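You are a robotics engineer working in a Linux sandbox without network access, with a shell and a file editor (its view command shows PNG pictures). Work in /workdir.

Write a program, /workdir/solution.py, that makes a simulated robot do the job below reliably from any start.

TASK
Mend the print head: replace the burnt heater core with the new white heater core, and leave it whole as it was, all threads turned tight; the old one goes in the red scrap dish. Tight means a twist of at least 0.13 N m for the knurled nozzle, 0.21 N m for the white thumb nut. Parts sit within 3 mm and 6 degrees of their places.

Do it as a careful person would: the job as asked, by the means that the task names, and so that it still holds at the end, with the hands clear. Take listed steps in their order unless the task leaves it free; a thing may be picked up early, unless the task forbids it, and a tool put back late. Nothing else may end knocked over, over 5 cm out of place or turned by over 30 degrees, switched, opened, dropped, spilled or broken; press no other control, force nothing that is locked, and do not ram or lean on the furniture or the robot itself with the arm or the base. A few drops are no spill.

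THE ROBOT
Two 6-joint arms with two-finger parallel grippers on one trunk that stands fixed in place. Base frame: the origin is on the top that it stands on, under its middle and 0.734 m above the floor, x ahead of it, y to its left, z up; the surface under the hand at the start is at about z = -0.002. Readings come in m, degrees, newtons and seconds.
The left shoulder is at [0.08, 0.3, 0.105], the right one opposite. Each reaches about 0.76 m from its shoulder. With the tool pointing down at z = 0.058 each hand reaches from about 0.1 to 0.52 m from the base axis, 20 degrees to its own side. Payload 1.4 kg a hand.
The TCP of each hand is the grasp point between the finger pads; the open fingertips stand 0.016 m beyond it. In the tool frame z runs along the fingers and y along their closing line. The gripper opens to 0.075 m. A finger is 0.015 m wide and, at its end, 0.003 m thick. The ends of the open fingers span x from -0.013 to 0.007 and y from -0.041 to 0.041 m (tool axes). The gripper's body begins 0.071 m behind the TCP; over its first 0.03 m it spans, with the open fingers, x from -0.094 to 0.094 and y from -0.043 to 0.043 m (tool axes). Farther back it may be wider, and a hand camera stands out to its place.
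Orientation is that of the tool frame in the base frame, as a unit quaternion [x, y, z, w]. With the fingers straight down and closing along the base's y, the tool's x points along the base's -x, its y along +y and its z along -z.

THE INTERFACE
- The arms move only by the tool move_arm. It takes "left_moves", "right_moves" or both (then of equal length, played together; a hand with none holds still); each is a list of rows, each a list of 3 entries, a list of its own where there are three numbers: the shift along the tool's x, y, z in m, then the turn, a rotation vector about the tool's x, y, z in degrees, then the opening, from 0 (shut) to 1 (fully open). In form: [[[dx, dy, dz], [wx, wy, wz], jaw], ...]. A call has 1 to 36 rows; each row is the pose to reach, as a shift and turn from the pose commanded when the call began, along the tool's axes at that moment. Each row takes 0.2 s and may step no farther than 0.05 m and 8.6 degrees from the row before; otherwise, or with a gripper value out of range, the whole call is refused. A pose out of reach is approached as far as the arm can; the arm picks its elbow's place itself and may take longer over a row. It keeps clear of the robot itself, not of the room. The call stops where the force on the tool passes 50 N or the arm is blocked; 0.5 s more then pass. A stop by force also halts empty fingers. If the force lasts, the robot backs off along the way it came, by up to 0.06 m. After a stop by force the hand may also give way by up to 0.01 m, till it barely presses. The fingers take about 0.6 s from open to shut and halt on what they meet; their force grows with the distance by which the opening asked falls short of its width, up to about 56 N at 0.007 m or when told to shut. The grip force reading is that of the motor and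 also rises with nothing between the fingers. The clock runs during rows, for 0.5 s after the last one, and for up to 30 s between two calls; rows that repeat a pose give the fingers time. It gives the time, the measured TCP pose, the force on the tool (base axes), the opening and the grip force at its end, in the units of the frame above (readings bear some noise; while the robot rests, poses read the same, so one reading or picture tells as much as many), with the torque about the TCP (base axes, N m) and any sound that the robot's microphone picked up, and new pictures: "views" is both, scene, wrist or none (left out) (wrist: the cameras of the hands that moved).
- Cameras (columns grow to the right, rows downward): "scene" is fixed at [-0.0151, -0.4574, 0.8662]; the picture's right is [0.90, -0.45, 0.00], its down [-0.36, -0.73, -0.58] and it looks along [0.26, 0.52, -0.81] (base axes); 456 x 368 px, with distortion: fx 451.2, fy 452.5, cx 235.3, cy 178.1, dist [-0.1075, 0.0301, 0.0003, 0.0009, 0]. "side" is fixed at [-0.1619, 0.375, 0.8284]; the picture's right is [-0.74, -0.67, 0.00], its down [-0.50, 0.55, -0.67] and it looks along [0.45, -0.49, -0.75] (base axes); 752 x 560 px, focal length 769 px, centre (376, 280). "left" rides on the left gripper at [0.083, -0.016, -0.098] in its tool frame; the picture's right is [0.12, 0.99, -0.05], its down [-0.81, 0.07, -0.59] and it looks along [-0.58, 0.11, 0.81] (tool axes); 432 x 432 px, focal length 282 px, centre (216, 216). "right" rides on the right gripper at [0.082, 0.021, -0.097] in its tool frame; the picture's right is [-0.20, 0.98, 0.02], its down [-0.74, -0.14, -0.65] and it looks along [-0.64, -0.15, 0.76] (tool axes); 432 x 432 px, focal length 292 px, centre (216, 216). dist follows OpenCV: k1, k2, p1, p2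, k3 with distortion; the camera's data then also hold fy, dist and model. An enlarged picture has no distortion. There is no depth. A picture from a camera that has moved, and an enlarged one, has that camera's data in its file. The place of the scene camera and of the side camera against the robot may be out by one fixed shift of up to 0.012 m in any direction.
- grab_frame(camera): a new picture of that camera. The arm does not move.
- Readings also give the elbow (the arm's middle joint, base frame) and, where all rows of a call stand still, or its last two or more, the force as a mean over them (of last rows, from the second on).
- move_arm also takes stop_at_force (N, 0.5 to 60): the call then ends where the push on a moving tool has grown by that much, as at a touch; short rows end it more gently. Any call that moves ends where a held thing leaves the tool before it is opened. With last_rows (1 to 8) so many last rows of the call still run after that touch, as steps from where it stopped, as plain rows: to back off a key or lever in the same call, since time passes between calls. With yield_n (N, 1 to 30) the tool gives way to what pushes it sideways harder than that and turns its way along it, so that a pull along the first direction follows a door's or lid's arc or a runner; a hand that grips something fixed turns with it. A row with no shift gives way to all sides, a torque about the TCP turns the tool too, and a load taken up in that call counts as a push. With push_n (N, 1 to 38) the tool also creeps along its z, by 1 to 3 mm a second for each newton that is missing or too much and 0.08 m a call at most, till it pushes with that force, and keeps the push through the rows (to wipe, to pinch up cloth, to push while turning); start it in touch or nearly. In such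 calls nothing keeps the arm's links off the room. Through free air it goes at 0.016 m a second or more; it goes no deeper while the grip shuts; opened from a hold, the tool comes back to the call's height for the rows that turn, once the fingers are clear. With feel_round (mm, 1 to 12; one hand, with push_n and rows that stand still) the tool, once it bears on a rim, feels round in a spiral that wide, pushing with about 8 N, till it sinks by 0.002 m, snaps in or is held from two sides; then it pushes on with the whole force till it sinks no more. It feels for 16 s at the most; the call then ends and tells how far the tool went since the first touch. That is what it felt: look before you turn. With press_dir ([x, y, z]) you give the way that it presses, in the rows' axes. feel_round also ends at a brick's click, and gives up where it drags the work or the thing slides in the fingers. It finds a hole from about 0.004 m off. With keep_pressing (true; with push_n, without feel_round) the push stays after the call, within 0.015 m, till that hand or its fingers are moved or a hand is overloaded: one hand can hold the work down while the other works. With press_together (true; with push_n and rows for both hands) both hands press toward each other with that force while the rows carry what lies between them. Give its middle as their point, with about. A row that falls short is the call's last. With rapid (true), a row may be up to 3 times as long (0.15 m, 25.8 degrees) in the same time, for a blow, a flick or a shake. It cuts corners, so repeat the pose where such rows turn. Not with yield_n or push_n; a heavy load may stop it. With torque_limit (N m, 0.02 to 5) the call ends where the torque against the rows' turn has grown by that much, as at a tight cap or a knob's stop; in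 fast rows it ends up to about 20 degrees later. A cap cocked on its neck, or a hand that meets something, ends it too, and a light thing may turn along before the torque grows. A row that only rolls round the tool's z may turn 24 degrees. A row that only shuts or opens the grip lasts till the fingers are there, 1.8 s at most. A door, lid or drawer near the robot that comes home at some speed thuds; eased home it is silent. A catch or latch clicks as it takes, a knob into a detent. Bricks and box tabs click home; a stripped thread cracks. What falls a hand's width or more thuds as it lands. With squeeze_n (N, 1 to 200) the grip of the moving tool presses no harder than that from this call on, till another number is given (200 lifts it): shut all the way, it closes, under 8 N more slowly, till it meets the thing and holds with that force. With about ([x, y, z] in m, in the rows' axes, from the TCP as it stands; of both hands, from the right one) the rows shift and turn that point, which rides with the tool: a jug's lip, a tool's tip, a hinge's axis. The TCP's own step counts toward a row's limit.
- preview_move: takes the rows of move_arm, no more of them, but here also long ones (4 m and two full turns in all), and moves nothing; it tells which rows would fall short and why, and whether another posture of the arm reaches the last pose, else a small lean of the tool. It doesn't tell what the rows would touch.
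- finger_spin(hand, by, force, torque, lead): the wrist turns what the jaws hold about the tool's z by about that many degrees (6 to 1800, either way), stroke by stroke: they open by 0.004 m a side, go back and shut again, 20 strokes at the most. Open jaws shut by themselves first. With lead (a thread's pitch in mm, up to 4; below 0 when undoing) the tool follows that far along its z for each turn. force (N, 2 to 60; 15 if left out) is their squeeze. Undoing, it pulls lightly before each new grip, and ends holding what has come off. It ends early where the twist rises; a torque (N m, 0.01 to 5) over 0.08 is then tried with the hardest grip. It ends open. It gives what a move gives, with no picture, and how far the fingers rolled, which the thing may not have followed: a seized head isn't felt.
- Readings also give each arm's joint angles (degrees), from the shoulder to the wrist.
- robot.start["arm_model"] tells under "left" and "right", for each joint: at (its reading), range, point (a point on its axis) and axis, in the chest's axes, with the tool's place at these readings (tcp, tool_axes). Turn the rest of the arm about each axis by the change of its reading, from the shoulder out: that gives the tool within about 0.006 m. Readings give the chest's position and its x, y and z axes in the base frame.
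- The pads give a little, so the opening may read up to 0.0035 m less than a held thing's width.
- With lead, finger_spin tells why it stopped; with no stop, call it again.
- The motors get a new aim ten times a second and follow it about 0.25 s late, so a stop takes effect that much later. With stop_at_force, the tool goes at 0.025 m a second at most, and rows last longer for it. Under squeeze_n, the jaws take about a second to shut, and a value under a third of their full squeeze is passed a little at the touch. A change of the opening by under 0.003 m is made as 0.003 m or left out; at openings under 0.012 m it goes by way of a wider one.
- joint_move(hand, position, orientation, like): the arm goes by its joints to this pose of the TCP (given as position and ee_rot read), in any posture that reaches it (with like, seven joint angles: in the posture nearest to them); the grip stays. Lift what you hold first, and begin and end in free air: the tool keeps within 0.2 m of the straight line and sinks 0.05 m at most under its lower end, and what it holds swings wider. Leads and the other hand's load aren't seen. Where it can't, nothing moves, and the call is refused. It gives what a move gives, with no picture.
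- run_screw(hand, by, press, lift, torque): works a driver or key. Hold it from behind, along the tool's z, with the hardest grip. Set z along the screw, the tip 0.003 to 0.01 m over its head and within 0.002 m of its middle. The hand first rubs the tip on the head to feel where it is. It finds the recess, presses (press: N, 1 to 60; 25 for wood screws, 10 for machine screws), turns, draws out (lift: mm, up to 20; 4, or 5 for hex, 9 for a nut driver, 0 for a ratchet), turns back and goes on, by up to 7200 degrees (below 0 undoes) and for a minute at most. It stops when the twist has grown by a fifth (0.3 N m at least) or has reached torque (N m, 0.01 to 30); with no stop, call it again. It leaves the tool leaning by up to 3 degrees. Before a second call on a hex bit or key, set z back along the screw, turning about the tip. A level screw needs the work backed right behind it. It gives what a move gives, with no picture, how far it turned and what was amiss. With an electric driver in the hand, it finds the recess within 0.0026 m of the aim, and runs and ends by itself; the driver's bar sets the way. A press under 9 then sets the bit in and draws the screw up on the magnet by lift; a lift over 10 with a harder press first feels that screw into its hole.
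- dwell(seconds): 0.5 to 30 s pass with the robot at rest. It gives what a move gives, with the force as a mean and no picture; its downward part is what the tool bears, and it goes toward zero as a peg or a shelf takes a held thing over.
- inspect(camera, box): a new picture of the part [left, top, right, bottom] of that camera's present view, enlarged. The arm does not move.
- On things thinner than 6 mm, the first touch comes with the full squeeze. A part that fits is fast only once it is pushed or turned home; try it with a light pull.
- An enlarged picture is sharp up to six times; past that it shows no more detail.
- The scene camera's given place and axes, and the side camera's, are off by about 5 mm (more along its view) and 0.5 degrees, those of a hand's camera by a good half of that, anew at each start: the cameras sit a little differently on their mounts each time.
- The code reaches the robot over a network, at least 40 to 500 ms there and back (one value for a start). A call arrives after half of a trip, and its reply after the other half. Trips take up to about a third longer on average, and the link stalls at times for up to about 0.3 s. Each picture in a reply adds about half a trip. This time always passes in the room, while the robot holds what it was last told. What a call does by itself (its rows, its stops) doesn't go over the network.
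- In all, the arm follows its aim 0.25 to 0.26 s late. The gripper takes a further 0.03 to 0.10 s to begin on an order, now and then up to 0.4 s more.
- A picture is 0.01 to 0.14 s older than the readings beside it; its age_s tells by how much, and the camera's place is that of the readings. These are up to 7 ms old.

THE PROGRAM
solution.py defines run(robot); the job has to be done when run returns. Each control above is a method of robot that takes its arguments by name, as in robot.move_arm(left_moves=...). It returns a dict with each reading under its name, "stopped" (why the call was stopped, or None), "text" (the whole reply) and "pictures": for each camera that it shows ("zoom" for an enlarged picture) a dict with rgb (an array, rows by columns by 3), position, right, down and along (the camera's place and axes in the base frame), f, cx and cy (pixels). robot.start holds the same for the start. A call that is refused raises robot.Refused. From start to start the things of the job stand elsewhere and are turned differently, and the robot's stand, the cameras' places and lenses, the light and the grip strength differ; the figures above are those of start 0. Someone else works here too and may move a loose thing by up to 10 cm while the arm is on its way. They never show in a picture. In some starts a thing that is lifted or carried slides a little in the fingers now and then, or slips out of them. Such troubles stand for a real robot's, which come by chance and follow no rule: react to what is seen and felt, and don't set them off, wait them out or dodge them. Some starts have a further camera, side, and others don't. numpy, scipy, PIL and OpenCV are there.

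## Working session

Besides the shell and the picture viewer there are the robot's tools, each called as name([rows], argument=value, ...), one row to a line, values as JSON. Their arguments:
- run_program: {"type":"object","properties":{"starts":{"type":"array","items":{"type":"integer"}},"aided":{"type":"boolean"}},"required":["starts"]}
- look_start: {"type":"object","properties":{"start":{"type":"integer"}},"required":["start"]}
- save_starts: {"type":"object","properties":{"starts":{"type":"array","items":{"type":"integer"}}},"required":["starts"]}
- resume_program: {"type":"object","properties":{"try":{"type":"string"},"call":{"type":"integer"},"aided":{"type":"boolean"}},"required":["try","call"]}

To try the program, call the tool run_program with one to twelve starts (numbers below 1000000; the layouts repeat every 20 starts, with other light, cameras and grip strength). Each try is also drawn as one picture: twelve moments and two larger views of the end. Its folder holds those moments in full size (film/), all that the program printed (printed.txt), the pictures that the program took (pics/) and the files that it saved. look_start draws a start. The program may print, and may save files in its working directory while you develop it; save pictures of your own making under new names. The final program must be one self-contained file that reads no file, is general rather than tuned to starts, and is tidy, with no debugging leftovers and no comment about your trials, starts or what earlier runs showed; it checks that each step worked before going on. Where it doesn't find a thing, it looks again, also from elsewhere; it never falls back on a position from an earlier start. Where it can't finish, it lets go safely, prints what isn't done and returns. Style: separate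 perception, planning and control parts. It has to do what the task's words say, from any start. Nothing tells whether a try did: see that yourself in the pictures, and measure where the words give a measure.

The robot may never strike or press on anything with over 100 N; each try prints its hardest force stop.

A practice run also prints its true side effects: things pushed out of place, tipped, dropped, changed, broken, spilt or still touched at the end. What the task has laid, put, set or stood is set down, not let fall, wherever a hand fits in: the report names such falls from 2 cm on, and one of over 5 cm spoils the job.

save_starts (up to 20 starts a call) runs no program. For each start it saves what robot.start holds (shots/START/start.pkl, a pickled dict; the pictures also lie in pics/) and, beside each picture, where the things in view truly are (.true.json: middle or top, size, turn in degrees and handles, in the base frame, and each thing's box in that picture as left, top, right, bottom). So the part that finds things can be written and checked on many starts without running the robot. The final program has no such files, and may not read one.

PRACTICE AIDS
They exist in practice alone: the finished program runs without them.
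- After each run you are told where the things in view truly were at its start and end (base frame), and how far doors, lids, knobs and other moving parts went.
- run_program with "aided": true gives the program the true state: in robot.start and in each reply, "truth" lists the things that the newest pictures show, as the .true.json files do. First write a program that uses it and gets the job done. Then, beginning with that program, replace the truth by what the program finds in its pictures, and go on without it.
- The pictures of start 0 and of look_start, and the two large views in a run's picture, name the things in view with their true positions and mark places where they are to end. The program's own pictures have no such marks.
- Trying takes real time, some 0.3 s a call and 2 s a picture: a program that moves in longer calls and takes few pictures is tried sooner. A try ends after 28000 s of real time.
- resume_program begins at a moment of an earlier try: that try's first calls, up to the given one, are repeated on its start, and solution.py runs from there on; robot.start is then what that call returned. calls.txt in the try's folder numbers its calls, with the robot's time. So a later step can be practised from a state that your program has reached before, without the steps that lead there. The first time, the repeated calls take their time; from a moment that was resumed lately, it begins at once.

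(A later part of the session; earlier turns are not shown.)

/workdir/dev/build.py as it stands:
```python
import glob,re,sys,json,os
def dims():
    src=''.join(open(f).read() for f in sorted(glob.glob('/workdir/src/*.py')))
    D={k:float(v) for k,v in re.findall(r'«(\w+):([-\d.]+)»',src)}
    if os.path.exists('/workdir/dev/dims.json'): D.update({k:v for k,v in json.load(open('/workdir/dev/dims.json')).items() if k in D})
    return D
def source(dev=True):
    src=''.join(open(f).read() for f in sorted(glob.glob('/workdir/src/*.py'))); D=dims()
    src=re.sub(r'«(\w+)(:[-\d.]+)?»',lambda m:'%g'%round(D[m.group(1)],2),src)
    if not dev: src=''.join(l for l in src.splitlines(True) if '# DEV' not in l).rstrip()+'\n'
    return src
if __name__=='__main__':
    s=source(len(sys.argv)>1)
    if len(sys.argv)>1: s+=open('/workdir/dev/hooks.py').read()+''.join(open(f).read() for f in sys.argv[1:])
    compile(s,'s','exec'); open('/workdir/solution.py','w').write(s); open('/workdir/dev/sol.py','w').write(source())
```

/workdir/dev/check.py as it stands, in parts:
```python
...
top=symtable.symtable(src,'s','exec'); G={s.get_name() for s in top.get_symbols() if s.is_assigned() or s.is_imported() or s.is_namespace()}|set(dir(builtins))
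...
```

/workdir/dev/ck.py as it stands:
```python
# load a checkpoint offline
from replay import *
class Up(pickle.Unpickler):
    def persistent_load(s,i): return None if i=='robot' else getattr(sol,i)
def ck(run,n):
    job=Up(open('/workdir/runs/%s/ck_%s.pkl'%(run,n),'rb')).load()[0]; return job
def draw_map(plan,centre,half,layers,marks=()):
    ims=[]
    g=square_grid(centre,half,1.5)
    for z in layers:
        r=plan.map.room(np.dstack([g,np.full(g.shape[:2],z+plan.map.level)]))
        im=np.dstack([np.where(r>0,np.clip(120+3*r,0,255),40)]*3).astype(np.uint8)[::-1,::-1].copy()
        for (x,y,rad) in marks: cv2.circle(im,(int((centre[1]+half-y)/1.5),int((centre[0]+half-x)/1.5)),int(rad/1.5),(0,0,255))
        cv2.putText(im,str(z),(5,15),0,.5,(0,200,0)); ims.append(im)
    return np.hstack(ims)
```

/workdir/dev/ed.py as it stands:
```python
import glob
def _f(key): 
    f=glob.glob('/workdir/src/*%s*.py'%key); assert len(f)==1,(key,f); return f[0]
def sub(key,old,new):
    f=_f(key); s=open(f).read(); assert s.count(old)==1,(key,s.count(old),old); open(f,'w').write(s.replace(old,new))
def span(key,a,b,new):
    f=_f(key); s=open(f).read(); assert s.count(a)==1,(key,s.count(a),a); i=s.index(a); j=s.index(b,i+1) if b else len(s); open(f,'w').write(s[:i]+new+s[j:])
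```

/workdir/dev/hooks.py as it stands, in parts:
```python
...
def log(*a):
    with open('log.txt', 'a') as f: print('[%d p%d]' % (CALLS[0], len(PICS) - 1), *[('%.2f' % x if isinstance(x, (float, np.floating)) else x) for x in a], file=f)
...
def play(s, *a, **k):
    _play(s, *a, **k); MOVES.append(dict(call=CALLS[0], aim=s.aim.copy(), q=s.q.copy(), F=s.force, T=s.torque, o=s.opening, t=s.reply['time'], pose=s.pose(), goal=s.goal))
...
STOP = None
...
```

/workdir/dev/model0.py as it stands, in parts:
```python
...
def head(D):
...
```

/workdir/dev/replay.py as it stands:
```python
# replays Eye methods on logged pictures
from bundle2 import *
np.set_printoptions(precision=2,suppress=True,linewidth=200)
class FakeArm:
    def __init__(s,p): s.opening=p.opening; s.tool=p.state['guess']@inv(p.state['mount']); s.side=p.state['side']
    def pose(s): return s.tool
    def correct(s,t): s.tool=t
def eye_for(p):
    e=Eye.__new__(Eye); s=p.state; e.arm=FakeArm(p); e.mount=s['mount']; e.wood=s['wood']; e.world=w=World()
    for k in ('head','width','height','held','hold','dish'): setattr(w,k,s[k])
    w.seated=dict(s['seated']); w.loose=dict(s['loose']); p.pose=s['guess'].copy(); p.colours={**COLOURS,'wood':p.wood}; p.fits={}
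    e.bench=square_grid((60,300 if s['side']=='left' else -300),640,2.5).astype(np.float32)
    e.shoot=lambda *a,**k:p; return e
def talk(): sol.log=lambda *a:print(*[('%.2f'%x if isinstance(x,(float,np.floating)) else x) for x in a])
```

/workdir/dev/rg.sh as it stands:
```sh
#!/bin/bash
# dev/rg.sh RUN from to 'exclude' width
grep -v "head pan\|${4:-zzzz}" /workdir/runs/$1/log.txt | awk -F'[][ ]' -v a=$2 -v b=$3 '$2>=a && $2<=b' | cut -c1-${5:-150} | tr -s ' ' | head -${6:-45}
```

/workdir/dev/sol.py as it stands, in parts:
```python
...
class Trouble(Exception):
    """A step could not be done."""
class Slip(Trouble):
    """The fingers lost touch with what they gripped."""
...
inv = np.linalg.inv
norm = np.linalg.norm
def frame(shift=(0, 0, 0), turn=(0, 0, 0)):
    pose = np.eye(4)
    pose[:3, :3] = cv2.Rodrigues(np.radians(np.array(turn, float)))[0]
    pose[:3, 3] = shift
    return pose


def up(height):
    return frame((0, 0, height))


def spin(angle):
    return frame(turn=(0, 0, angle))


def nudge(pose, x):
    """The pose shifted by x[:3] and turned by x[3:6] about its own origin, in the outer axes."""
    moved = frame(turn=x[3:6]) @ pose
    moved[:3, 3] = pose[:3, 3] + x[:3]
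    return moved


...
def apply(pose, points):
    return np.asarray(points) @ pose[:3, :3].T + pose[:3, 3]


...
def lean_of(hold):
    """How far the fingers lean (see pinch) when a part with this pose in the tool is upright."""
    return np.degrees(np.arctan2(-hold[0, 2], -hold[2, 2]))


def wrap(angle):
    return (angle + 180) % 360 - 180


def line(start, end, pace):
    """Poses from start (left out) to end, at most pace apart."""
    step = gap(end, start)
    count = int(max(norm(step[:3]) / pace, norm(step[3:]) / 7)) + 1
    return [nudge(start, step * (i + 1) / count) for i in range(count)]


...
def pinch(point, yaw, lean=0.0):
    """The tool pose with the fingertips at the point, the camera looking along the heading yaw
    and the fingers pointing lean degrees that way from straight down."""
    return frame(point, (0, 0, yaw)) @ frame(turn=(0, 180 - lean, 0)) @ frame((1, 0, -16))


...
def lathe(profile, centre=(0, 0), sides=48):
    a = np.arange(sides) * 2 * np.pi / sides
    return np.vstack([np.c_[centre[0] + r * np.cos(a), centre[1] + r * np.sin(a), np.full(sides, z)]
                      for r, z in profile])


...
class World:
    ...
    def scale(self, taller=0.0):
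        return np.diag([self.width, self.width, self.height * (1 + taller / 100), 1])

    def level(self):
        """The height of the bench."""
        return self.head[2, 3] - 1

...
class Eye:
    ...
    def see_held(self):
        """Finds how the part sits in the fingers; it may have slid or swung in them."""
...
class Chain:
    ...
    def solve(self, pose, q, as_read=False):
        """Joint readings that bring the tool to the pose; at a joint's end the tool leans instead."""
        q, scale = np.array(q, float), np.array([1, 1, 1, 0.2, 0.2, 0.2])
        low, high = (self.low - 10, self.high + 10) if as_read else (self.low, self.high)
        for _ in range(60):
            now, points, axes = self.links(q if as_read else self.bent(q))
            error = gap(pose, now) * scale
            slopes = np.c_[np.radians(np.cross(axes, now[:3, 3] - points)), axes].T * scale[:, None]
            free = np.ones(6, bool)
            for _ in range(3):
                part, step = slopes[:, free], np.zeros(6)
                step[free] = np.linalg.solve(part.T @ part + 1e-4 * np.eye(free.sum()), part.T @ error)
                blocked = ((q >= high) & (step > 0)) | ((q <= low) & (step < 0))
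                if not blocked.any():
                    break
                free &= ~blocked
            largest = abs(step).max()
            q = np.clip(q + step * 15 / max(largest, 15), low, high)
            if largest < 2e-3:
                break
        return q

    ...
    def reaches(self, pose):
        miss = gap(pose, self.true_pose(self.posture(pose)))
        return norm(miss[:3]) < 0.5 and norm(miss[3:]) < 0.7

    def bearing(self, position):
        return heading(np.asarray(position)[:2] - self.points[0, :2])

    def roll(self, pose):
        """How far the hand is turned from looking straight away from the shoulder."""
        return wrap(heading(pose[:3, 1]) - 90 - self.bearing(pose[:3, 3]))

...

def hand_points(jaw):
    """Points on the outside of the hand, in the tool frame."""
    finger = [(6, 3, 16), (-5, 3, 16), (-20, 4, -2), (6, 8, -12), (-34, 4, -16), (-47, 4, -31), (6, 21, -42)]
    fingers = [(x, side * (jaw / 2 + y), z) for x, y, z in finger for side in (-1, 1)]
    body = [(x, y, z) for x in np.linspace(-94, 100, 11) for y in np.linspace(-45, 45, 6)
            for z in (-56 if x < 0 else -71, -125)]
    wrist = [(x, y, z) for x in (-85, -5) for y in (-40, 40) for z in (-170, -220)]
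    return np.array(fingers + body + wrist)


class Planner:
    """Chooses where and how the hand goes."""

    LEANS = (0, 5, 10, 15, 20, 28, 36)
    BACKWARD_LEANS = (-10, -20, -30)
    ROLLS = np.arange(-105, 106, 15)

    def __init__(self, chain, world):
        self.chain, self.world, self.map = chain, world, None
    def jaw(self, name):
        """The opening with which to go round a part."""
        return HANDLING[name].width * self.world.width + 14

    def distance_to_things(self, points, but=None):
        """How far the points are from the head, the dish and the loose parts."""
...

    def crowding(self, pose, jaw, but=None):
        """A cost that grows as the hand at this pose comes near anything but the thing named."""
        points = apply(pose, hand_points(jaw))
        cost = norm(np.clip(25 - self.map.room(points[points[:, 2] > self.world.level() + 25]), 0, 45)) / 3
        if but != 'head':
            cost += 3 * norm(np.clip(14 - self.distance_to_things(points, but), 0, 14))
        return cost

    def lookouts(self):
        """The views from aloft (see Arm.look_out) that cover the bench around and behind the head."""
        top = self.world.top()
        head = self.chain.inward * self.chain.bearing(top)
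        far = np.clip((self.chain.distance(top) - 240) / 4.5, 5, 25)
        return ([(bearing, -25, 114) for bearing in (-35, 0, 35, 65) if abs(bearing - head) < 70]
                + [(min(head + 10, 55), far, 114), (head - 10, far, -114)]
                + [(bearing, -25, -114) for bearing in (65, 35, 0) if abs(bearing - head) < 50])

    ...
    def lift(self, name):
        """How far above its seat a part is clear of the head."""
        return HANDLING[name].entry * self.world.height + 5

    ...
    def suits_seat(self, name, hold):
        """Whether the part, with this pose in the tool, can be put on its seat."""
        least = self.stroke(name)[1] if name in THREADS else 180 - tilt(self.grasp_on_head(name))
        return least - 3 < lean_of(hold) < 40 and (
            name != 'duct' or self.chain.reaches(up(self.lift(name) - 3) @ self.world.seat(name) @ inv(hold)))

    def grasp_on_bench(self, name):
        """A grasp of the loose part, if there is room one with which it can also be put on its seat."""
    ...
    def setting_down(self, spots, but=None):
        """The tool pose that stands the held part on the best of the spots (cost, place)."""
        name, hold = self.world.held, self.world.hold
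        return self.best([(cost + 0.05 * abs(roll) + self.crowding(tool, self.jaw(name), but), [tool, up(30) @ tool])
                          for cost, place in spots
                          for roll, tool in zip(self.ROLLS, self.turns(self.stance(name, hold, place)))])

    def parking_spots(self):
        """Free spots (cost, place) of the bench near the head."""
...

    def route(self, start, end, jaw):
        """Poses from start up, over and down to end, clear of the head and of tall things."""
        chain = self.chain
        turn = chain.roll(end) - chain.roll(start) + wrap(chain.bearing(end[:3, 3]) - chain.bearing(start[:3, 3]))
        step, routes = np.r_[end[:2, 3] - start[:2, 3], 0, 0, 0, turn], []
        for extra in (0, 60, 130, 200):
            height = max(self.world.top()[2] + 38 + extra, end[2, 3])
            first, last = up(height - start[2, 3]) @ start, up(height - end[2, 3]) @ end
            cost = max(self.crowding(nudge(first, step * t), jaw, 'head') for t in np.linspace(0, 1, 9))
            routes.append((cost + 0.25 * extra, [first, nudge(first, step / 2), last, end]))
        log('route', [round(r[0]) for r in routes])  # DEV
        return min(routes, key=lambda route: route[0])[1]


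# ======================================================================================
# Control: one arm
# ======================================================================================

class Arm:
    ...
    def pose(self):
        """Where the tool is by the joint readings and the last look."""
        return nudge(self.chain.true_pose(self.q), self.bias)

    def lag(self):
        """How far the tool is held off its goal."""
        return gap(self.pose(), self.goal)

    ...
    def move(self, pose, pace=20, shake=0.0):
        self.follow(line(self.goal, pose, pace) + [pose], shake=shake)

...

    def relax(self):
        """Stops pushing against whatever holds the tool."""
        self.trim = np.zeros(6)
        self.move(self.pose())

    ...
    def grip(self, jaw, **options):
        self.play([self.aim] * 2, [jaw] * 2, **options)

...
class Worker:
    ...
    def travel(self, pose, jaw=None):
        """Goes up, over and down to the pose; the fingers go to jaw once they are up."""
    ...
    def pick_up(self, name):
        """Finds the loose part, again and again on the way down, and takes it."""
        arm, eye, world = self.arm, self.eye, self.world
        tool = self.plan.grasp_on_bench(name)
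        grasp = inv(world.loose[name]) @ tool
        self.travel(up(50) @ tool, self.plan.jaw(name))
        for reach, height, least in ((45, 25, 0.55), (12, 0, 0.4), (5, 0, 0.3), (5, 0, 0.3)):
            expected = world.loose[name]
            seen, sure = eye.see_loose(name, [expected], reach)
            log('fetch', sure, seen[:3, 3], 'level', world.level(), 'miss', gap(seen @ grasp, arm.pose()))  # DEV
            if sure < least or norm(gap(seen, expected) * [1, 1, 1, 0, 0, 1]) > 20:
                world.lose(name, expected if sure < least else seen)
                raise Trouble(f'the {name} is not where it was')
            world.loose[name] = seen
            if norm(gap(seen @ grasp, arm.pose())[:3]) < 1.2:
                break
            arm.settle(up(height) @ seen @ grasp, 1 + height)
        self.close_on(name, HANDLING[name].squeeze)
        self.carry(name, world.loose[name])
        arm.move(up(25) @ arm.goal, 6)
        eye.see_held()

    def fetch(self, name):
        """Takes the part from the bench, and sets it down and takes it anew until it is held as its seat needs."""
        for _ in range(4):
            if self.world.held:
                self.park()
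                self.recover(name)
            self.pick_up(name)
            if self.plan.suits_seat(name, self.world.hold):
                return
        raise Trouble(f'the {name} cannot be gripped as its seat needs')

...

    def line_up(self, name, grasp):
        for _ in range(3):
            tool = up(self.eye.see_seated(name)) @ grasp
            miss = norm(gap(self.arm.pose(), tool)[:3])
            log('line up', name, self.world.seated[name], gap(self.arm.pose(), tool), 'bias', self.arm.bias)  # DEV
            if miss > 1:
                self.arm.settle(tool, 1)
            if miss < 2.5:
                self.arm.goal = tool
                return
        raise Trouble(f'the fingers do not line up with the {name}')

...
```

View /workdir/pics/a.png

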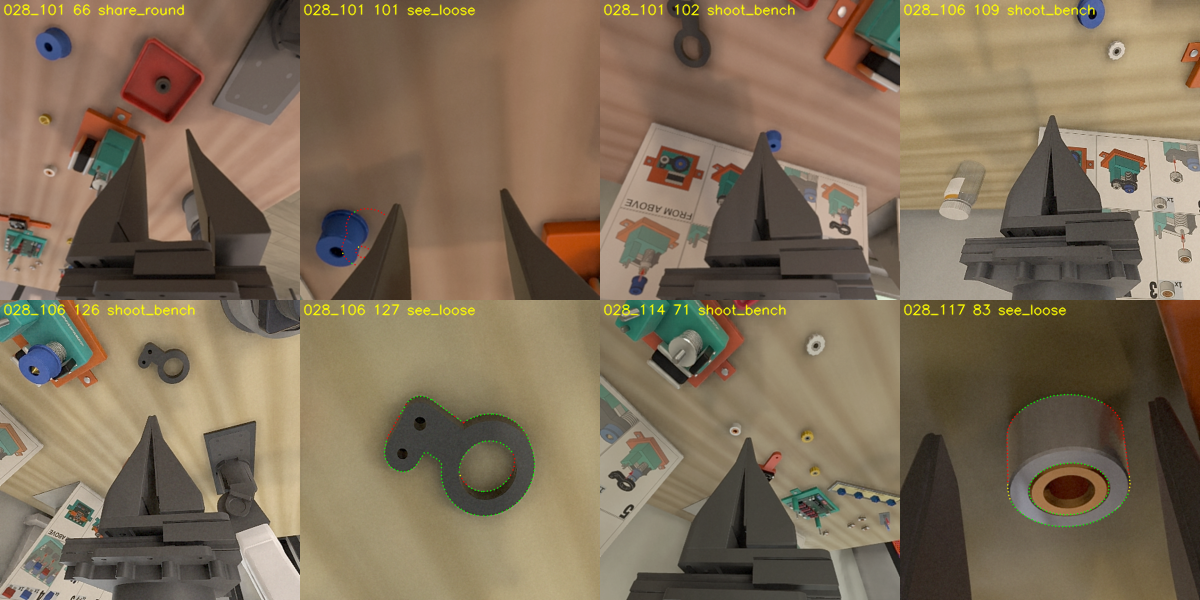

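```bash
cd /workdir/dev && cat > _e.py <<'E'
from ed import *
span('45_plan','def hand_points(jaw):','class Planner:','''def hand_points(jaw):
    """Points on the outside of the hand, in the tool frame."""
    finger = [(6, 3, 16), (-5, 3, 16), (-20, 4, -2), (6, 8, -12), (-34, 4, -16), (6, 15, -28), (-15, 10, -28),
              (-47, 4, -31), (-80, 4, -38), (6, 21, -42), (-15, 16, -42), *((x, 27, -56) for x in range(-90, 7, 16))]
    fingers = [(x, side * (jaw / 2 + y), z) for x, y, z in finger for side in (-1, 1)]
    body = [(x, y, z) for x in range(-94, 0, 18) for y in range(-45, 46, 18) for z in (-56, -95)]
    stalk = [(x, y, -95) for x in (15, 35, 55) for y in (-18, 0, 18)]
    camera = [(x, y, z) for x in (70, 97) for y in (-33, -11, 11, 33) for z in (-83, -115)]
    return np.vstack([fingers, body, stalk, camera, lathe([(40, -130), (45, -170), (55, -210)], (-44, 0), 8)])


''')
span('45_plan','    def crowding(self','    def lookouts','''    def crowding(self, pose, jaw, but=None):
        """A cost that grows as the hand at this pose comes near anything but the thing named."""
        motor = apply(pose, (-44, 0, -190)) + apply(spin(self.chain.bearing(pose[:3, 3])), [(85, -25, 0), (85, 25, 0)])
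        points = np.vstack([apply(pose, hand_points(jaw)), motor])
        room = self.map.room(points[points[:, 2] > self.world.level() + 25])
        cost = norm(np.clip(25 - room, 0, 45)) / 3 + np.clip(55 - room.min(), 0, 55) / 6
        if but != 'head':
            distance = self.distance_to_things(points, but)
            cost += norm(np.clip(16 - distance, 0, 16)) + 6 * norm(np.clip(8 - distance, 0, 8))
        return cost

''')
span('45_plan','    def route(self',None,'''    def route(self, start, end, jaw):
        """Poses from start up, over and down to end, clear of the head and of tall things."""
        chain = self.chain
        turn = chain.roll(end) - chain.roll(start) + wrap(chain.bearing(end[:3, 3]) - chain.bearing(start[:3, 3]))
        step, routes = np.r_[end[:2, 3] - start[:2, 3], 0, 0, 0, turn], []
        for extra in (0, 60, 130, 200):
            height = max(self.world.top()[2] + 38 + extra, end[2, 3])
            first, last = up(height - start[2, 3]) @ start, up(height - end[2, 3]) @ end
            for bend in (0, -0.25, 0.25):
                middle = nudge(first, step / 2 + bend * np.array([-step[1], step[0], 0, 0, 0, 0]))
                costs = [self.crowding(pose, jaw, 'head') for pose in line(first, middle, 25) + line(middle, last, 25)]
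                cost = max(costs) + np.mean(costs) + 0.4 * extra + 12 * abs(bend)
                routes.append((cost + max(170 - chain.distance(middle[:3, 3]), 0), [first, middle, last, end]))
        log('route', [round(r[0]) for r in routes[:6]])  # DEV
        return min(routes, key=lambda route: route[0])[1]


''')
sub('45_plan','''        return least - 3 < lean_of(hold) < 40 and (
            name != 'duct' or self.chain.reaches(up(self.lift(name) - 3) @''','''        return least - 1 < lean_of(hold) < 40 and (
            name != 'duct' or self.chain.reaches(up(self.lift(name) + 3) @''')
sub('60_worker','''        """Finds the loose part, again and again on the way down, and takes it."""''','''        """Finds the loose part, again and again on the way down, and takes it; gives its planned pose in the tool."""''')
sub('60_worker','''        arm.move(up(25) @ arm.goal, 6)
        eye.see_held()
''','''        arm.move(up(25) @ arm.goal, 6)
        eye.see_held()
        return inv(grasp)
''')
sub('60_worker','''            self.pick_up(name)
            if self.plan.suits_seat(name, self.world.hold):
''','''            if self.plan.suits_seat(name, self.pick_up(name)):
''')
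span('50_arm','        for _ in range(3):\n            self.move(pose, 8, shake=0.7)','    def relax','''        for slack in (1, 1, 1.3, 1.7, 2.2):
            self.move(pose, 8, shake=0.7)
            miss = self.lag()[:3]
            if norm(miss) < within * slack:
                return
            self.trim[:3] -= 0.7 * miss / slack ** 2
            if norm(miss) > 7 or norm(self.trim) > 9:
                raise Trouble('something is in the way of the hand')

''')
sub('60_worker','''    def line_up(self, name, grasp):
        for _ in range(3):''','''    def line_up(self, name, grasp):
        for _ in range(4):''')
E
python3 _e.py && cd .. && python3 dev/build.py dev/full.py && python3 dev/check.py; cat > dev/t21.py <<'E'
from ck import *
import time
talk()
for r,n,name in (('028_start117',8,'new core'),('028_start113',8,'new core'),('028_start118',8,'new core'),('028_start114',8,'new core'),('028_start110',8,'new core'),('028_start117',11,'duct')):
    w=ck(r,n).worker; t=time.time(); print(r,name,apply(inv(w.world.head@w.world.scale()),w.world.loose[name][:3,3]))
    T=w.plan.grasp_on_bench(name); print('  clear',w.plan.distance_to_things(apply(T,hand_points(w.plan.jaw(name))),name).min(),'lean',lean_of(inv(T)),'t',time.time()-t)
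    t=time.time(); w.plan.route(w.arm.goal,up(50)@T,34); print(time.time()-t)
E
cd dev; python3 t21.py | cut -c1-150
```

```text
undefined self in top
long lines [] lines 1811
028_start117 new core [25.6  81.72 -1.14]
best cost 9.43 lean 5.00 q [55.29 29.68 71.71 70.7  90.8  -3.28]
best cost 113.89 lean 20.00 q [ 47.79  32.54  86.07  48.83 108.57  57.86]
  clear 4.456817611374167 lean 20.00000000000001 t 0.14235782623291016
route [127, 165, 118, 144, 203, 134]
0.02399897575378418
028_start113 new core [-62.53 -23.54  -1.08]
best cost 9.14 lean 10.00 q [28.78 47.25 46.12 76.16 92.58 11.35]
best cost 53.91 lean 10.00 q [24.03 66.24 27.87 75.15 90.05 -3.1 ]
  clear 5.526949728927234 lean 9.999999999999996 t 0.21303939819335938
route [45, 54, 51, 73, 81, 83]
0.021309375762939453
028_start118 new core [-51.88 -62.02  -1.76]
best cost 3.33 lean 0.00 q [ 52.16  10.32 101.62  67.29  89.69  13.7 ]
best cost 11.34 lean 0.00 q [ 76.89   9.74 119.83  49.68  89.79 -96.01]
  clear 20.14388559123757 lean 7.0167092985348775e-15 t 0.1499769687652588
route [51, 56, 64, 99, 104, 103]
0.014615058898925781
028_start114 new core [-85.19 -13.72  -1.13]
best cost 2.75 lean 0.00 q [ 49.23  15.19  92.54  73.14  86.96 -52.28]
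best cost 10.20 lean 0.00 q [ 59.64  26.58  96.09  58.24  86.97 -82.01]
  clear 21.056318453406984 lean 7.016709298534876e-15 t 0.13999032974243164
route [23, 20, 26, 52, 56, 56]
0.028019189834594727
028_start110 new core [ -14.16 -256.24   -1.39]
best cost 6.67 lean 0.00 q [-9.61 28.32 78.24 74.88 91.08  3.48]
best cost 20.30 lean 5.00 q [-46.83  23.56 100.92  52.5   88.76 -24.32]
  clear 48.756150321369006 lean 5.000000000000001 t 0.1486823558807373
route [89, 90, 87, 155, 160, 150]
0.023647069931030273
028_start117 duct [200.76  -1.68  -3.24]
best cost 10.53 lean 0.00 q [ 59.52  32.55  67.29  77.36  90.85 -44.05]
best cost 20.83 lean 28.00 q [ 30.92  -7.03 138.59  22.13 106.82  29.18]
  clear 17.87283096200784 lean 27.999999999999996 t 0.2155461311340332
route [133, 71, 186, 180, 128, 230]
0.021593093872070312
```

```bash
cd /workdir/dev && cat > _e.py <<'E'
from ed import *
sub('45_plan','up(self.lift(name) + 3) @ self.world.seat','up(self.lift(name) - 3) @ self.world.seat')
E
python3 _e.py; cat > e2.py <<'E'
# dev: lets parts go on purpose, to try the recovery
N = int(os.getcwd().split('start')[-1]); DONE = set(); rng = np.random.default_rng(N)
def let_fall(w):
    w.arm.play([w.arm.aim] * 2, [w.arm.opening + 8] * 2); w.arm.grip(0); log('DROPPED', w.world.held); raise Slip('test')
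_set_down = Worker.set_down
def set_down(w, tool):
    name = w.world.held
    if N % 2 == 0 and name in ('nut', 'cover', 'nozzle') and name not in DONE:
        DONE.add(name); w.arm.move(up(45) @ tool); w.arm.move(pinch(tool[:3, 3] + [0, 0, 25], w.arm.chain.bearing(tool[:3, 3]), 62)); let_fall(w)
    return _set_down(w, tool)
Worker.set_down = set_down
_pick = Worker.pick_up
def pick_up(w, name):
    r = _pick(w, name)
    if N % 2 == 0 and name == 'new core' and name not in DONE:
        DONE.add(name); tool = w.plan.setting_down(w.plan.parking_spots()); w.travel(up(45) @ tool)
        w.arm.move(pinch(tool[:3, 3] + [0, 0, 25], w.arm.chain.bearing(tool[:3, 3]), 70)); let_fall(w)
    return r
Worker.pick_up = pick_up
_take_off = Worker.take_off
def take_off(w, name):
    _take_off(w, name)
    if N % 2 == 1 and name not in DONE and (name == 'duct' or N % 4 == 1):
        DONE.add(name); a = rng.uniform(0, 360); d = 0 if N % 4 == 1 else rng.uniform(15, 50)
        w.arm.move(frame(apply(spin(a), (d, 0, 5 * (d > 0)))) @ w.arm.goal); log('offset', a, d); let_fall(w)
Worker.take_off = take_off
if N % 2: STOP = '8'
E
cd .. && python3 dev/build.py dev/e2.py && python3 dev/check.py
```

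```text
undefined self in top
long lines [] lines 1811
```

run_program(starts=[200,202,204,208,201,205,203,207], aided=true)

```text
start 200: the program ran to its end; ended at 1315 s after 667 calls; force stops 0; side effects: none; picture: runs/029_start200/film.png
truly, at the start (base frame, m): white heater core middle [0.224, 0.083, 0.004], turned 162.0 degrees; black fan duct middle [0.293, -0.03, 0.085], turned -84.0 degrees; silicone cover middle [0.291, -0.017, 0.088], turned -84.0 degrees; white thumb nut middle [0.295, -0.058, 0.097], turned 180.0 degrees; red scrap dish top [0.216, -0.106, 0.002], turned 23.0 degrees; fan bracket middle [0.341, 0.295, 0.007], turned -15.0 degrees; yellow thumb nut middle [0.251, 0.264, 0.004], turned -116.0 degrees; silica bead jar middle [0.55, -0.385, 0.059], turned -154.0 degrees; yellow thumb nut middle [0.25, 0.361, 0.004], turned -100.0 degrees; control board leaflet middle [0.554, 0.507, 0.141], turned -84.0 degrees; blue heat sink middle [0.203, 0.44, 0.011], turned -63.0 degrees; red scrap dish middle [0.216, -0.106, 0.01], turned 23.0 degrees; distilled water bottle middle [0.688, -0.376, 0.098], turned -90.0 degrees; blue heat sink middle [0.18, 0.485, 0.011], turned -63.0 degrees; print head leaflet middle [0.513, 0.003, 0.141], turned -87.0 degrees; heat sink strip middle [0.166, 0.507, 0.001], turned -63.0 degrees
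truly, at the end (base frame, m): white heater core middle [0.291, -0.017, 0.081], turned 162.0 degrees; black fan duct middle [0.294, -0.03, 0.085], turned -85.0 degrees; silicone cover middle [0.291, -0.017, 0.088], turned -81.0 degrees; white thumb nut middle [0.295, -0.058, 0.096], turned 146.0 degrees; red scrap dish top [0.216, -0.106, 0.002], turned 23.0 degrees; fan bracket middle [0.341, 0.295, 0.007], turned -15.0 degrees; yellow thumb nut middle [0.251, 0.264, 0.004], turned -116.0 degrees; yellow thumb nut middle [0.25, 0.361, 0.004], turned -100.0 degrees; print head leaflet middle [0.513, 0.003, 0.141], turned -87.0 degrees; red scrap dish middle [0.216, -0.106, 0.01], turned 23.0 degrees; blue heat sink middle [0.203, 0.44, 0.011], turned -63.0 degrees; control board leaflet middle [0.554, 0.507, 0.141], turned -84.0 degrees; blue heat sink middle [0.18, 0.485, 0.011], turned -63.0 degrees; heat sink strip middle [0.166, 0.507, 0.001], turned -63.0 degrees; blue heat sink middle [0.156, 0.531, 0.011], turned -63.0 degrees

start 202: the program ran to its end; ended at 1425 s after 701 calls; force stops 0; side effects: none; picture: runs/029_start202/film.png
truly, at the start (base frame, m): white heater core middle [0.153, -0.042, -0.003], turned -171.0 degrees; black fan duct middle [0.257, -0.113, 0.082], turned -89.0 degrees; silicone cover middle [0.256, -0.101, 0.086], turned -89.0 degrees; white thumb nut middle [0.256, -0.139, 0.096], turned -60.0 degrees; red scrap dish top [0.289, 0.023, -0.005], turned 143.0 degrees; fan bracket middle [0.334, 0.232, 0.0], turned 42.0 degrees; control board leaflet middle [0.563, 0.373, 0.134], turned -89.0 degrees; blue heat sink middle [0.243, 0.312, 0.004], turned -63.0 degrees; print head leaflet middle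 [0.553, -0.155, 0.134], turned -82.0 degrees; blue heat sink middle [0.221, 0.354, 0.004], turned -63.0 degrees; heat sink strip middle [0.208, 0.375, -0.006], turned -63.0 degrees; blue heat sink middle [0.199, 0.397, 0.004], turned -63.0 degrees; stepper driver middle [0.384, 0.517, -0.004], turned -48.0 degrees; blue heat sink middle [0.177, 0.44, 0.004], turned -63.0 degrees; yellow thumb nut middle [0.171, 0.168, -0.002], turned -115.0 degrees; stepper driver middle [0.308, 0.552, -0.004], turned -90.0 degrees
truly, at the end (base frame, m): white heater core middle [0.256, -0.101, 0.078], turned -124.0 degrees; black fan duct middle [0.257, -0.113, 0.083], turned -89.0 degrees; knurled nozzle middle [0.256, -0.101, 0.093], turned 73.0 degrees; silicone cover middle [0.256, -0.101, 0.086], turned 101.0 degrees; white thumb nut middle [0.256, -0.139, 0.095], turned -83.0 degrees; burnt heater core middle [0.287, 0.023, 0.001], turned 130.0 degrees; red scrap dish top [0.289, 0.023, -0.005], turned 143.0 degrees; blue heat sink middle [0.243, 0.312, 0.004], turned -63.0 degrees; fan bracket middle [0.334, 0.232, 0.0], turned 42.0 degrees; control board leaflet middle [0.563, 0.373, 0.134], turned -89.0 degrees; blue heat sink middle [0.221, 0.354, 0.004], turned -63.0 degrees; blue heat sink middle [0.199, 0.397, 0.004], turned -63.0 degrees; heat sink strip middle [0.208, 0.375, -0.006], turned -63.0 degrees; blue heat sink middle [0.177, 0.44, 0.004], turned -63.0 degrees; red scrap dish middle [0.289, 0.023, 0.002], turned 143.0 degrees; yellow thumb nut middle [0.171, 0.168, -0.002], turned -115.0 degrees

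start 204: the program ran to its end; ended at 1406 s after 701 calls; force stops 0; side effects: none; picture: runs/029_start204/film.png
truly, at the start (base frame, m): white heater core middle [0.465, 0.286, 0.001], turned -174.0 degrees; black fan duct middle [0.345, 0.167, 0.079], turned -149.0 degrees; knurled nozzle middle [0.356, 0.174, 0.09], turned 13.0 degrees; silicone cover middle [0.356, 0.174, 0.082], turned -149.0 degrees; white thumb nut middle [0.321, 0.153, 0.091], turned 163.0 degrees; red scrap dish top [0.201, 0.219, 0.0], turned -179.0 degrees; yellow thumb nut middle [0.519, 0.314, 0.002], turned -104.0 degrees; silica bead jar middle [0.324, 0.437, 0.056], turned -124.0 degrees; red scrap dish middle [0.201, 0.219, 0.007], turned -179.0 degrees; yellow thumb nut middle [0.612, 0.335, 0.002], turned -131.0 degrees; alcohol spray bottle middle [0.539, 0.504, 0.111], turned -80.0 degrees; print head leaflet middle [0.427, -0.053, 0.14], turned -157.0 degrees; fan bracket middle [0.677, 0.26, 0.004], turned -88.0 degrees; blue heat sink middle [0.666, 0.464, 0.008], turned 178.0 degrees; blue heat sink middle [0.718, 0.462, 0.008], turned 178.0 degrees; heat sink strip middle [0.744, 0.463, -0.001], turned 178.0 degrees
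truly, at the end (base frame, m): black fan duct middle [0.345, 0.166, 0.08], turned -149.0 degrees; knurled nozzle middle [0.356, 0.174, 0.089], turned 115.0 degrees; silicone cover middle [0.356, 0.174, 0.082], turned -148.0 degrees; white thumb nut middle [0.321, 0.153, 0.091], turned 30.0 degrees; burnt heater core middle [0.198, 0.224, 0.005], turned 99.0 degrees; red scrap dish top [0.201, 0.219, 0.0], turned -179.0 degrees; print head leaflet middle [0.427, -0.053, 0.14], turned -157.0 degrees; red scrap dish middle [0.201, 0.219, 0.007], turned -179.0 degrees; silica bead jar middle [0.324, 0.437, 0.056], turned -124.0 degrees

start 208: the program ran to its end; ended at 994 s after 510 calls; force stops 0; side effects: none; picture: runs/029_start208/film.png
truly, at the start (base frame, m): white heater core middle [0.352, -0.111, 0.001], turned 163.0 degrees; black fan duct middle [0.214, -0.092, 0.086], turned -99.0 degrees; silicone cover middle [0.215, -0.081, 0.089], turned -99.0 degrees; white thumb nut middle [0.209, -0.117, 0.1], turned 3.0 degrees; red scrap dish top [0.124, -0.013, -0.001], turned -129.0 degrees; control board leaflet middle [0.563, 0.3, 0.113], turned -99.0 degrees; fan bracket middle [0.336, 0.195, 0.004], turned -47.0 degrees; stepper driver middle [0.337, 0.414, 0.001], turned -132.0 degrees; print head leaflet middle [0.503, -0.154, 0.113], turned -92.0 degrees; blue heat sink middle [0.252, 0.311, 0.009], turned -99.0 degrees; blue heat sink middle [0.258, 0.356, 0.009], turned -99.0 degrees; blue heat sink middle [0.245, 0.266, 0.009], turned -99.0 degrees; heat sink strip middle [0.253, 0.334, -0.001], turned -99.0 degrees; blue heat sink middle [0.265, 0.401, 0.009], turned -99.0 degrees; stepper driver middle [0.439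, 0.465, 0.001], turned -79.0 degrees; alcohol spray bottle middle [0.26, -0.454, 0.103], turned 71.0 degrees
truly, at the end (base frame, m): white heater core middle [0.214, -0.08, 0.082], turned 62.0 degrees; black fan duct middle [0.31, -0.311, 0.0], turned 157.0 degrees; knurled nozzle middle [0.1, -0.2, 0.002], turned 15.0 degrees; silicone cover middle [0.299, -0.016, 0.008], turned 97.0 degrees; white thumb nut middle [0.261, -0.242, 0.002], turned -160.0 degrees; burnt heater core middle [0.124, -0.014, 0.005], turned 14.0 degrees; red scrap dish top [0.124, -0.013, -0.001], turned -129.0 degrees; blue heat sink middle [0.252, 0.311, 0.009], turned -99.0 degrees; blue heat sink middle [0.245, 0.266, 0.009], turned -99.0 degrees; blue heat sink middle [0.258, 0.356, 0.009], turned -99.0 degrees; heat sink strip middle [0.253, 0.334, -0.001], turned -99.0 degrees; blue heat sink middle [0.265, 0.401, 0.009], turned -99.0 degrees; fan bracket middle [0.336, 0.195, 0.004], turned -47.0 degrees; control board leaflet middle [0.563, 0.3, 0.113], turned -99.0 degrees; stepper driver middle [0.337, 0.414, 0.001], turned -132.0 degrees; yellow thumb nut middle [0.197, 0.208, 0.002], turned -120.0 degrees
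Stopped: a move was cut short (out of reach).  Not done: fit the nozzle; fit the cover; fit the duct; fit the nut.

start 201: the program ran to its end; ended at 744 s after 398 calls; force stops 0; side effects: none; picture: runs/029_start201/film.png
truly, at the start (base frame, m): white heater core middle [0.306, 0.015, -0.001], turned -44.0 degrees; black fan duct middle [0.208, -0.076, 0.076], turned -101.0 degrees; silicone cover middle [0.21, -0.064, 0.079], turned -101.0 degrees; white thumb nut middle [0.202, -0.101, 0.087], turned -101.0 degrees; red scrap dish top [0.174, -0.195, -0.003], turned -103.0 degrees; fan bracket middle [0.379, 0.226, 0.002], turned 2.0 degrees; yellow thumb nut middle [0.257, 0.278, 0.0], turned -90.0 degrees; print head leaflet middle [0.516, -0.156, 0.119], turned -96.0 degrees; control board leaflet middle [0.588, 0.316, 0.119], turned -101.0 degrees; silica bead jar middle [0.415, -0.485, 0.049], turned -65.0 degrees; blue heat sink middle [0.222, 0.372, 0.006], turned -106.0 degrees; blue heat sink middle [0.208, 0.327, 0.006], turned -106.0 degrees; heat sink strip middle [0.227, 0.395, -0.003], turned -106.0 degrees; blue heat sink middle [0.235, 0.417, 0.006], turned -106.0 degrees; stepper driver middle [0.435, 0.495, -0.002], turned -143.0 degrees; red honeycomb divider middle [0.248, -0.477, 0.15], turned -128.0 degrees
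truly, at the end (base frame, m): white heater core middle [0.306, 0.015, -0.001], turned -44.0 degrees; black fan duct middle [0.134, 0.029, -0.002], turned -82.0 degrees; knurled nozzle middle [0.281, -0.318, 0.001], turned 70.0 degrees; silicone cover middle [0.296, -0.154, 0.005], turned -102.0 degrees; white thumb nut middle [0.264, -0.258, 0.0], turned 16.0 degrees; burnt heater core middle [0.172, -0.194, 0.003], turned 151.0 degrees; red scrap dish top [0.174, -0.195, -0.003], turned -103.0 degrees; red scrap dish middle [0.174, -0.195, 0.004], turned -103.0 degrees; red honeycomb divider middle [0.248, -0.477, 0.15], turned -128.0 degrees; distilled water bottle middle [0.227, 0.118, 0.085], turned 132.0 degrees; print head leaflet middle [0.516, -0.156, 0.119], turned -96.0 degrees; yellow thumb nut middle [0.257, 0.278, 0.0], turned -90.0 degrees; fan bracket middle [0.379, 0.226, 0.002], turned 2.0 degrees; blue heat sink middle [0.208, 0.327, 0.006], turned -106.0 degrees; blue heat sink middle [0.222, 0.372, 0.006], turned -106.0 degrees; silica bead jar middle [0.415, -0.485, 0.049], turned -65.0 degrees

start 205: the program ran to its end; ended at 740 s after 414 calls; force stops 0; side effects: none; picture: runs/029_start205/film.png
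truly, at the start (base frame, m): white heater core middle [0.249, -0.206, -0.003], turned -131.0 degrees; black fan duct middle [0.24, -0.08, 0.072], turned -97.0 degrees; silicone cover middle [0.241, -0.069, 0.075], turned -97.0 degrees; white thumb nut middle [0.236, -0.105, 0.083], turned -115.0 degrees; red scrap dish top [0.245, 0.083, -0.005], turned -151.0 degrees; print head leaflet middle [0.494, -0.201, 0.113], turned -100.0 degrees; control board leaflet middle [0.575, 0.329, 0.113], turned -97.0 degrees; yellow thumb nut middle [0.255, 0.275, -0.003], turned -136.0 degrees; fan bracket middle [0.389, 0.148, 0.0], turned -45.0 degrees; stepper driver middle [0.443, 0.462, -0.004], turned -56.0 degrees; blue heat sink middle [0.223, 0.363, 0.004], turned -116.0 degrees; blue heat sink middle [0.242, 0.404, 0.004], turned -116.0 degrees; blue heat sink middle [0.203, 0.322, 0.004], turned -116.0 degrees; heat sink strip middle [0.211, 0.343, -0.005], turned -116.0 degrees; stepper driver middle [0.286, 0.469, -0.004], turned -69.0 degrees; blue heat sink middle [0.183, 0.281, 0.004], turned -116.0 degrees
truly, at the end (base frame, m): white heater core middle [0.249, -0.206, -0.003], turned -131.0 degrees; black fan duct middle [0.247, -0.32, -0.004], turned -135.0 degrees; silicone cover middle [0.152, -0.072, 0.003], turned -121.0 degrees; white thumb nut middle [0.172, 0.002, -0.003], turned -122.0 degrees; burnt heater core middle [0.247, 0.081, 0.001], turned -172.0 degrees; red scrap dish top [0.245, 0.083, -0.005], turned -151.0 degrees; red scrap dish middle [0.245, 0.083, 0.001], turned -151.0 degrees; yellow thumb nut middle [0.269, 0.181, -0.003], turned -97.0 degrees; fan bracket middle [0.389, 0.148, 0.0], turned -45.0 degrees; yellow thumb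 nut middle [0.255, 0.275, -0.003], turned -136.0 degrees; blue heat sink middle [0.183, 0.281, 0.004], turned -116.0 degrees; blue heat sink middle [0.203, 0.322, 0.004], turned -116.0 degrees; heat sink strip middle [0.211, 0.343, -0.005], turned -116.0 degrees; blue heat sink middle [0.223, 0.363, 0.004], turned -116.0 degrees; blue heat sink middle [0.242, 0.404, 0.004], turned -116.0 degrees; print head leaflet middle [0.494, -0.201, 0.113], turned -100.0 degrees

start 203: the program ran to its end; ended at 624 s after 329 calls; force stops 0; side effects: none; picture: runs/029_start203/film.png
truly, at the start (base frame, m): white heater core middle [0.366, -0.098, 0.002], turned -112.0 degrees; black fan duct middle [0.286, -0.032, 0.078], turned -78.0 degrees; silicone cover middle [0.283, -0.02, 0.08], turned -78.0 degrees; white thumb nut middle [0.29, -0.057, 0.088], turned -78.0 degrees; red scrap dish top [0.223, 0.114, 0.0], turned 114.0 degrees; fan bracket middle [0.337, 0.234, 0.005], turned 12.0 degrees; yellow thumb nut middle [0.239, 0.258, 0.002], turned -105.0 degrees; control board leaflet middle [0.491, 0.478, 0.132], turned -78.0 degrees; yellow thumb nut middle [0.192, 0.259, 0.002], turned -35.0 degrees; blue heat sink middle [0.184, 0.348, 0.008], turned -66.0 degrees; blue heat sink middle [0.165, 0.39, 0.008], turned -66.0 degrees; red scrap dish middle [0.223, 0.114, 0.007], turned 114.0 degrees; heat sink strip middle [0.154, 0.411, 0.0], turned -66.0 degrees; stepper driver middle [0.214, 0.505, 0.001], turned -26.0 degrees; silica bead jar middle [0.685, -0.362, 0.053], turned 130.0 degrees; blue heat sink middle [0.146, 0.433, 0.008], turned -66.0 degrees
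truly, at the end (base frame, m): white heater core middle [0.366, -0.098, 0.002], turned -112.0 degrees; black fan duct middle [0.297, -0.187, 0.001], turned -15.0 degrees; knurled nozzle middle [0.166, 0.008, 0.004], turned -151.0 degrees; silicone cover middle [0.167, -0.096, 0.008], turned -113.0 degrees; white thumb nut middle [0.198, -0.157, 0.002], turned 166.0 degrees; burnt heater core middle [0.226, 0.115, 0.006], turned -32.0 degrees; red scrap dish top [0.223, 0.114, 0.0], turned 114.0 degrees; red scrap dish middle [0.223, 0.114, 0.007], turned 114.0 degrees; yellow thumb nut middle [0.239, 0.258, 0.002], turned -105.0 degrees; yellow thumb nut middle [0.192, 0.259, 0.002], turned -35.0 degrees; fan bracket middle [0.337, 0.234, 0.005], turned 12.0 degrees; blue heat sink middle [0.184, 0.348, 0.008], turned -66.0 degrees; blue heat sink middle [0.165, 0.39, 0.008], turned -66.0 degrees; heat sink strip middle [0.154, 0.411, 0.0], turned -66.0 degrees; blue heat sink middle [0.146, 0.433, 0.008], turned -66.0 degrees; control board leaflet middle [0.491, 0.478, 0.132], turned -78.0 degrees

start 207: the program ran to its end; ended at 505 s after 291 calls; force stops 0; side effects: none; picture: runs/029_start207/film.png
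truly, at the start (base frame, m): white heater core middle [0.447, 0.3, 0.002], turned -163.0 degrees; black fan duct middle [0.27, 0.12, 0.074], turned -167.0 degrees; silicone cover middle [0.281, 0.123, 0.077], turned -167.0 degrees; white thumb nut middle [0.246, 0.116, 0.085], turned -167.0 degrees; red scrap dish top [0.26, 0.273, 0.0], turned -126.0 degrees; yellow thumb nut middle [0.47, 0.19, 0.002], turned -126.0 degrees; red scrap dish middle [0.26, 0.273, 0.006], turned -126.0 degrees; print head leaflet middle [0.331, -0.13, 0.128], turned -165.0 degrees; yellow thumb nut middle [0.512, 0.212, 0.002], turned 172.0 degrees; silica bead jar middle [0.615, 0.356, 0.051], turned 165.0 degrees; blue heat sink middle [0.651, 0.245, 0.008], turned -147.0 degrees; fan bracket middle [0.604, 0.095, 0.005], turned -67.0 degrees; blue heat sink middle [0.688, 0.269, 0.008], turned -147.0 degrees; heat sink strip middle [0.706, 0.283, 0.0], turned -147.0 degrees; blue heat sink middle [0.725, 0.294, 0.008], turned -147.0 degrees; blue heat sink middle [0.762, 0.318, 0.008], turned -147.0 degrees
truly, at the end (base frame, m): white heater core middle [0.447, 0.3, 0.002], turned -163.0 degrees; black fan duct middle [0.417, 0.163, 0.001], turned -7.0 degrees; knurled nozzle middle [0.359, 0.284, 0.004], turned -84.0 degrees; silicone cover middle [0.147, 0.106, 0.008], turned 59.0 degrees; white thumb nut middle [0.358, 0.225, 0.002], turned -108.0 degrees; burnt heater core middle [0.259, 0.271, 0.005], turned -137.0 degrees; red scrap dish top [0.26, 0.274, 0.0], turned -127.0 degrees; red scrap dish middle [0.26, 0.274, 0.006], turned -127.0 degrees; yellow thumb nut middle [0.47, 0.19, 0.002], turned -126.0 degrees; yellow thumb nut middle [0.512, 0.212, 0.002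], turned 172.0 degrees; print head leaflet middle [0.331, -0.13, 0.128], turned -165.0 degrees; silica bead jar middle [0.615, 0.356, 0.051], turned 165.0 degrees; fan bracket middle [0.604, 0.095, 0.005], turned -67.0 degrees
```

```bash
cd /workdir; for s in 200 202 204 208 201 205 203 207; do echo "== $s"; grep "TROUBLE\|DROPPED\|Error\|REPLY" runs/029_start$s/log.txt | grep -v "TROUBLE test\|pop\|snap\|left the tool" | sed 's/\[.install., //; s/a move was cut short//' | cut -c1-110 | tr '\n' '|' | cut -c1-900; echo; done
```

```text
== 200
[144 p42] DROPPED nut|[222 p60] DROPPED cover|[293 p76] DROPPED nozzle|[366 p95] DROPPED new core|

== 202
[132 p44] REPLY move_arm None ["right hand out of reach, approached as far as the arm can: row 14 (row 14: the|[132 p44] TROUBLE  (out of reach) ['remove', 'park', 'set_down', 'move', 'follow', 'play', 'play']|[197 p55] DROPPED cover|[270 p72] DROPPED nozzle|[346 p92] DROPPED new core|

== 204
[146 p45] DROPPED nut|[216 p62] DROPPED cover|[281 p78] REPLY move_arm None ["left hand out of reach, approached as far as the arm can: row 14 (row 14: the |[281 p78] TROUBLE  (out of reach) ['remove', 'park', 'set_down', 'move', 'follow', 'play', 'play']|[339 p90] REPLY move_arm None ["left hand out of reach, approached as far as the arm can: row 8 (row 8: the ar|[339 p90] TROUBLE  (out of reach) 'fetch', 'pick_up', 'move', 'follow', 'play', 'play']|

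== 208
[126 p39] REPLY move_arm None ["right hand out of reach, approached as far as the arm can: row 14 (row 14: the|[126 p39] TROUBLE  (out of reach) ['remove', 'park', 'set_down', 'move', 'follow', 'play', 'play']|[189 p50] DROPPED cover|[262 p67] DROPPED nozzle|[338 p86] DROPPED new core|[354 p93] TROUBLE something is in the way of the hand 'fetch', 'pick_up', 'pick_up', 'settle']|[363 p95] TROUBLE something is in the way of the hand 'fetch', 'pick_up', 'pick_up', 'settle']|[374 p97] TROUBLE something is in the way of the hand 'fetch', 'pick_up', 'pick_up', 'settle']|[389 p100] TROUBLE something is in the way of the hand 'fetch', 'pick_up', 'pick_up', 'settle']|[409 p104] TROUBLE something is in the way of the hand 'fetch', 'pick_up', 'pick_up', 'settle']|[474 p128] REPLY move_arm None ["right hand out of reach, approached as far as the arm can: row 18 (row 18: th|[474 p128] TROUBLE  (out o

== 201
[138 p41] DROPPED nut|[196 p52] DROPPED duct|[245 p62] DROPPED cover|[312 p75] DROPPED nozzle|[362 p88] DROPPED old core|

== 205
[120 p34] DROPPED nut|[136 p38] TROUBLE the nut slipped out of the fingers ['remove', 'take', 'take_off', 'take_off']|[185 p48] DROPPED duct|[237 p58] DROPPED cover|[316 p73] DROPPED nozzle|[335 p77] TROUBLE the nozzle slipped out of the fingers ['remove', 'take', 'take_off', 'take_off']|[379 p87] DROPPED old core|

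== 203
[161 p44] DROPPED duct|

== 207
[163 p45] DROPPED duct|
```

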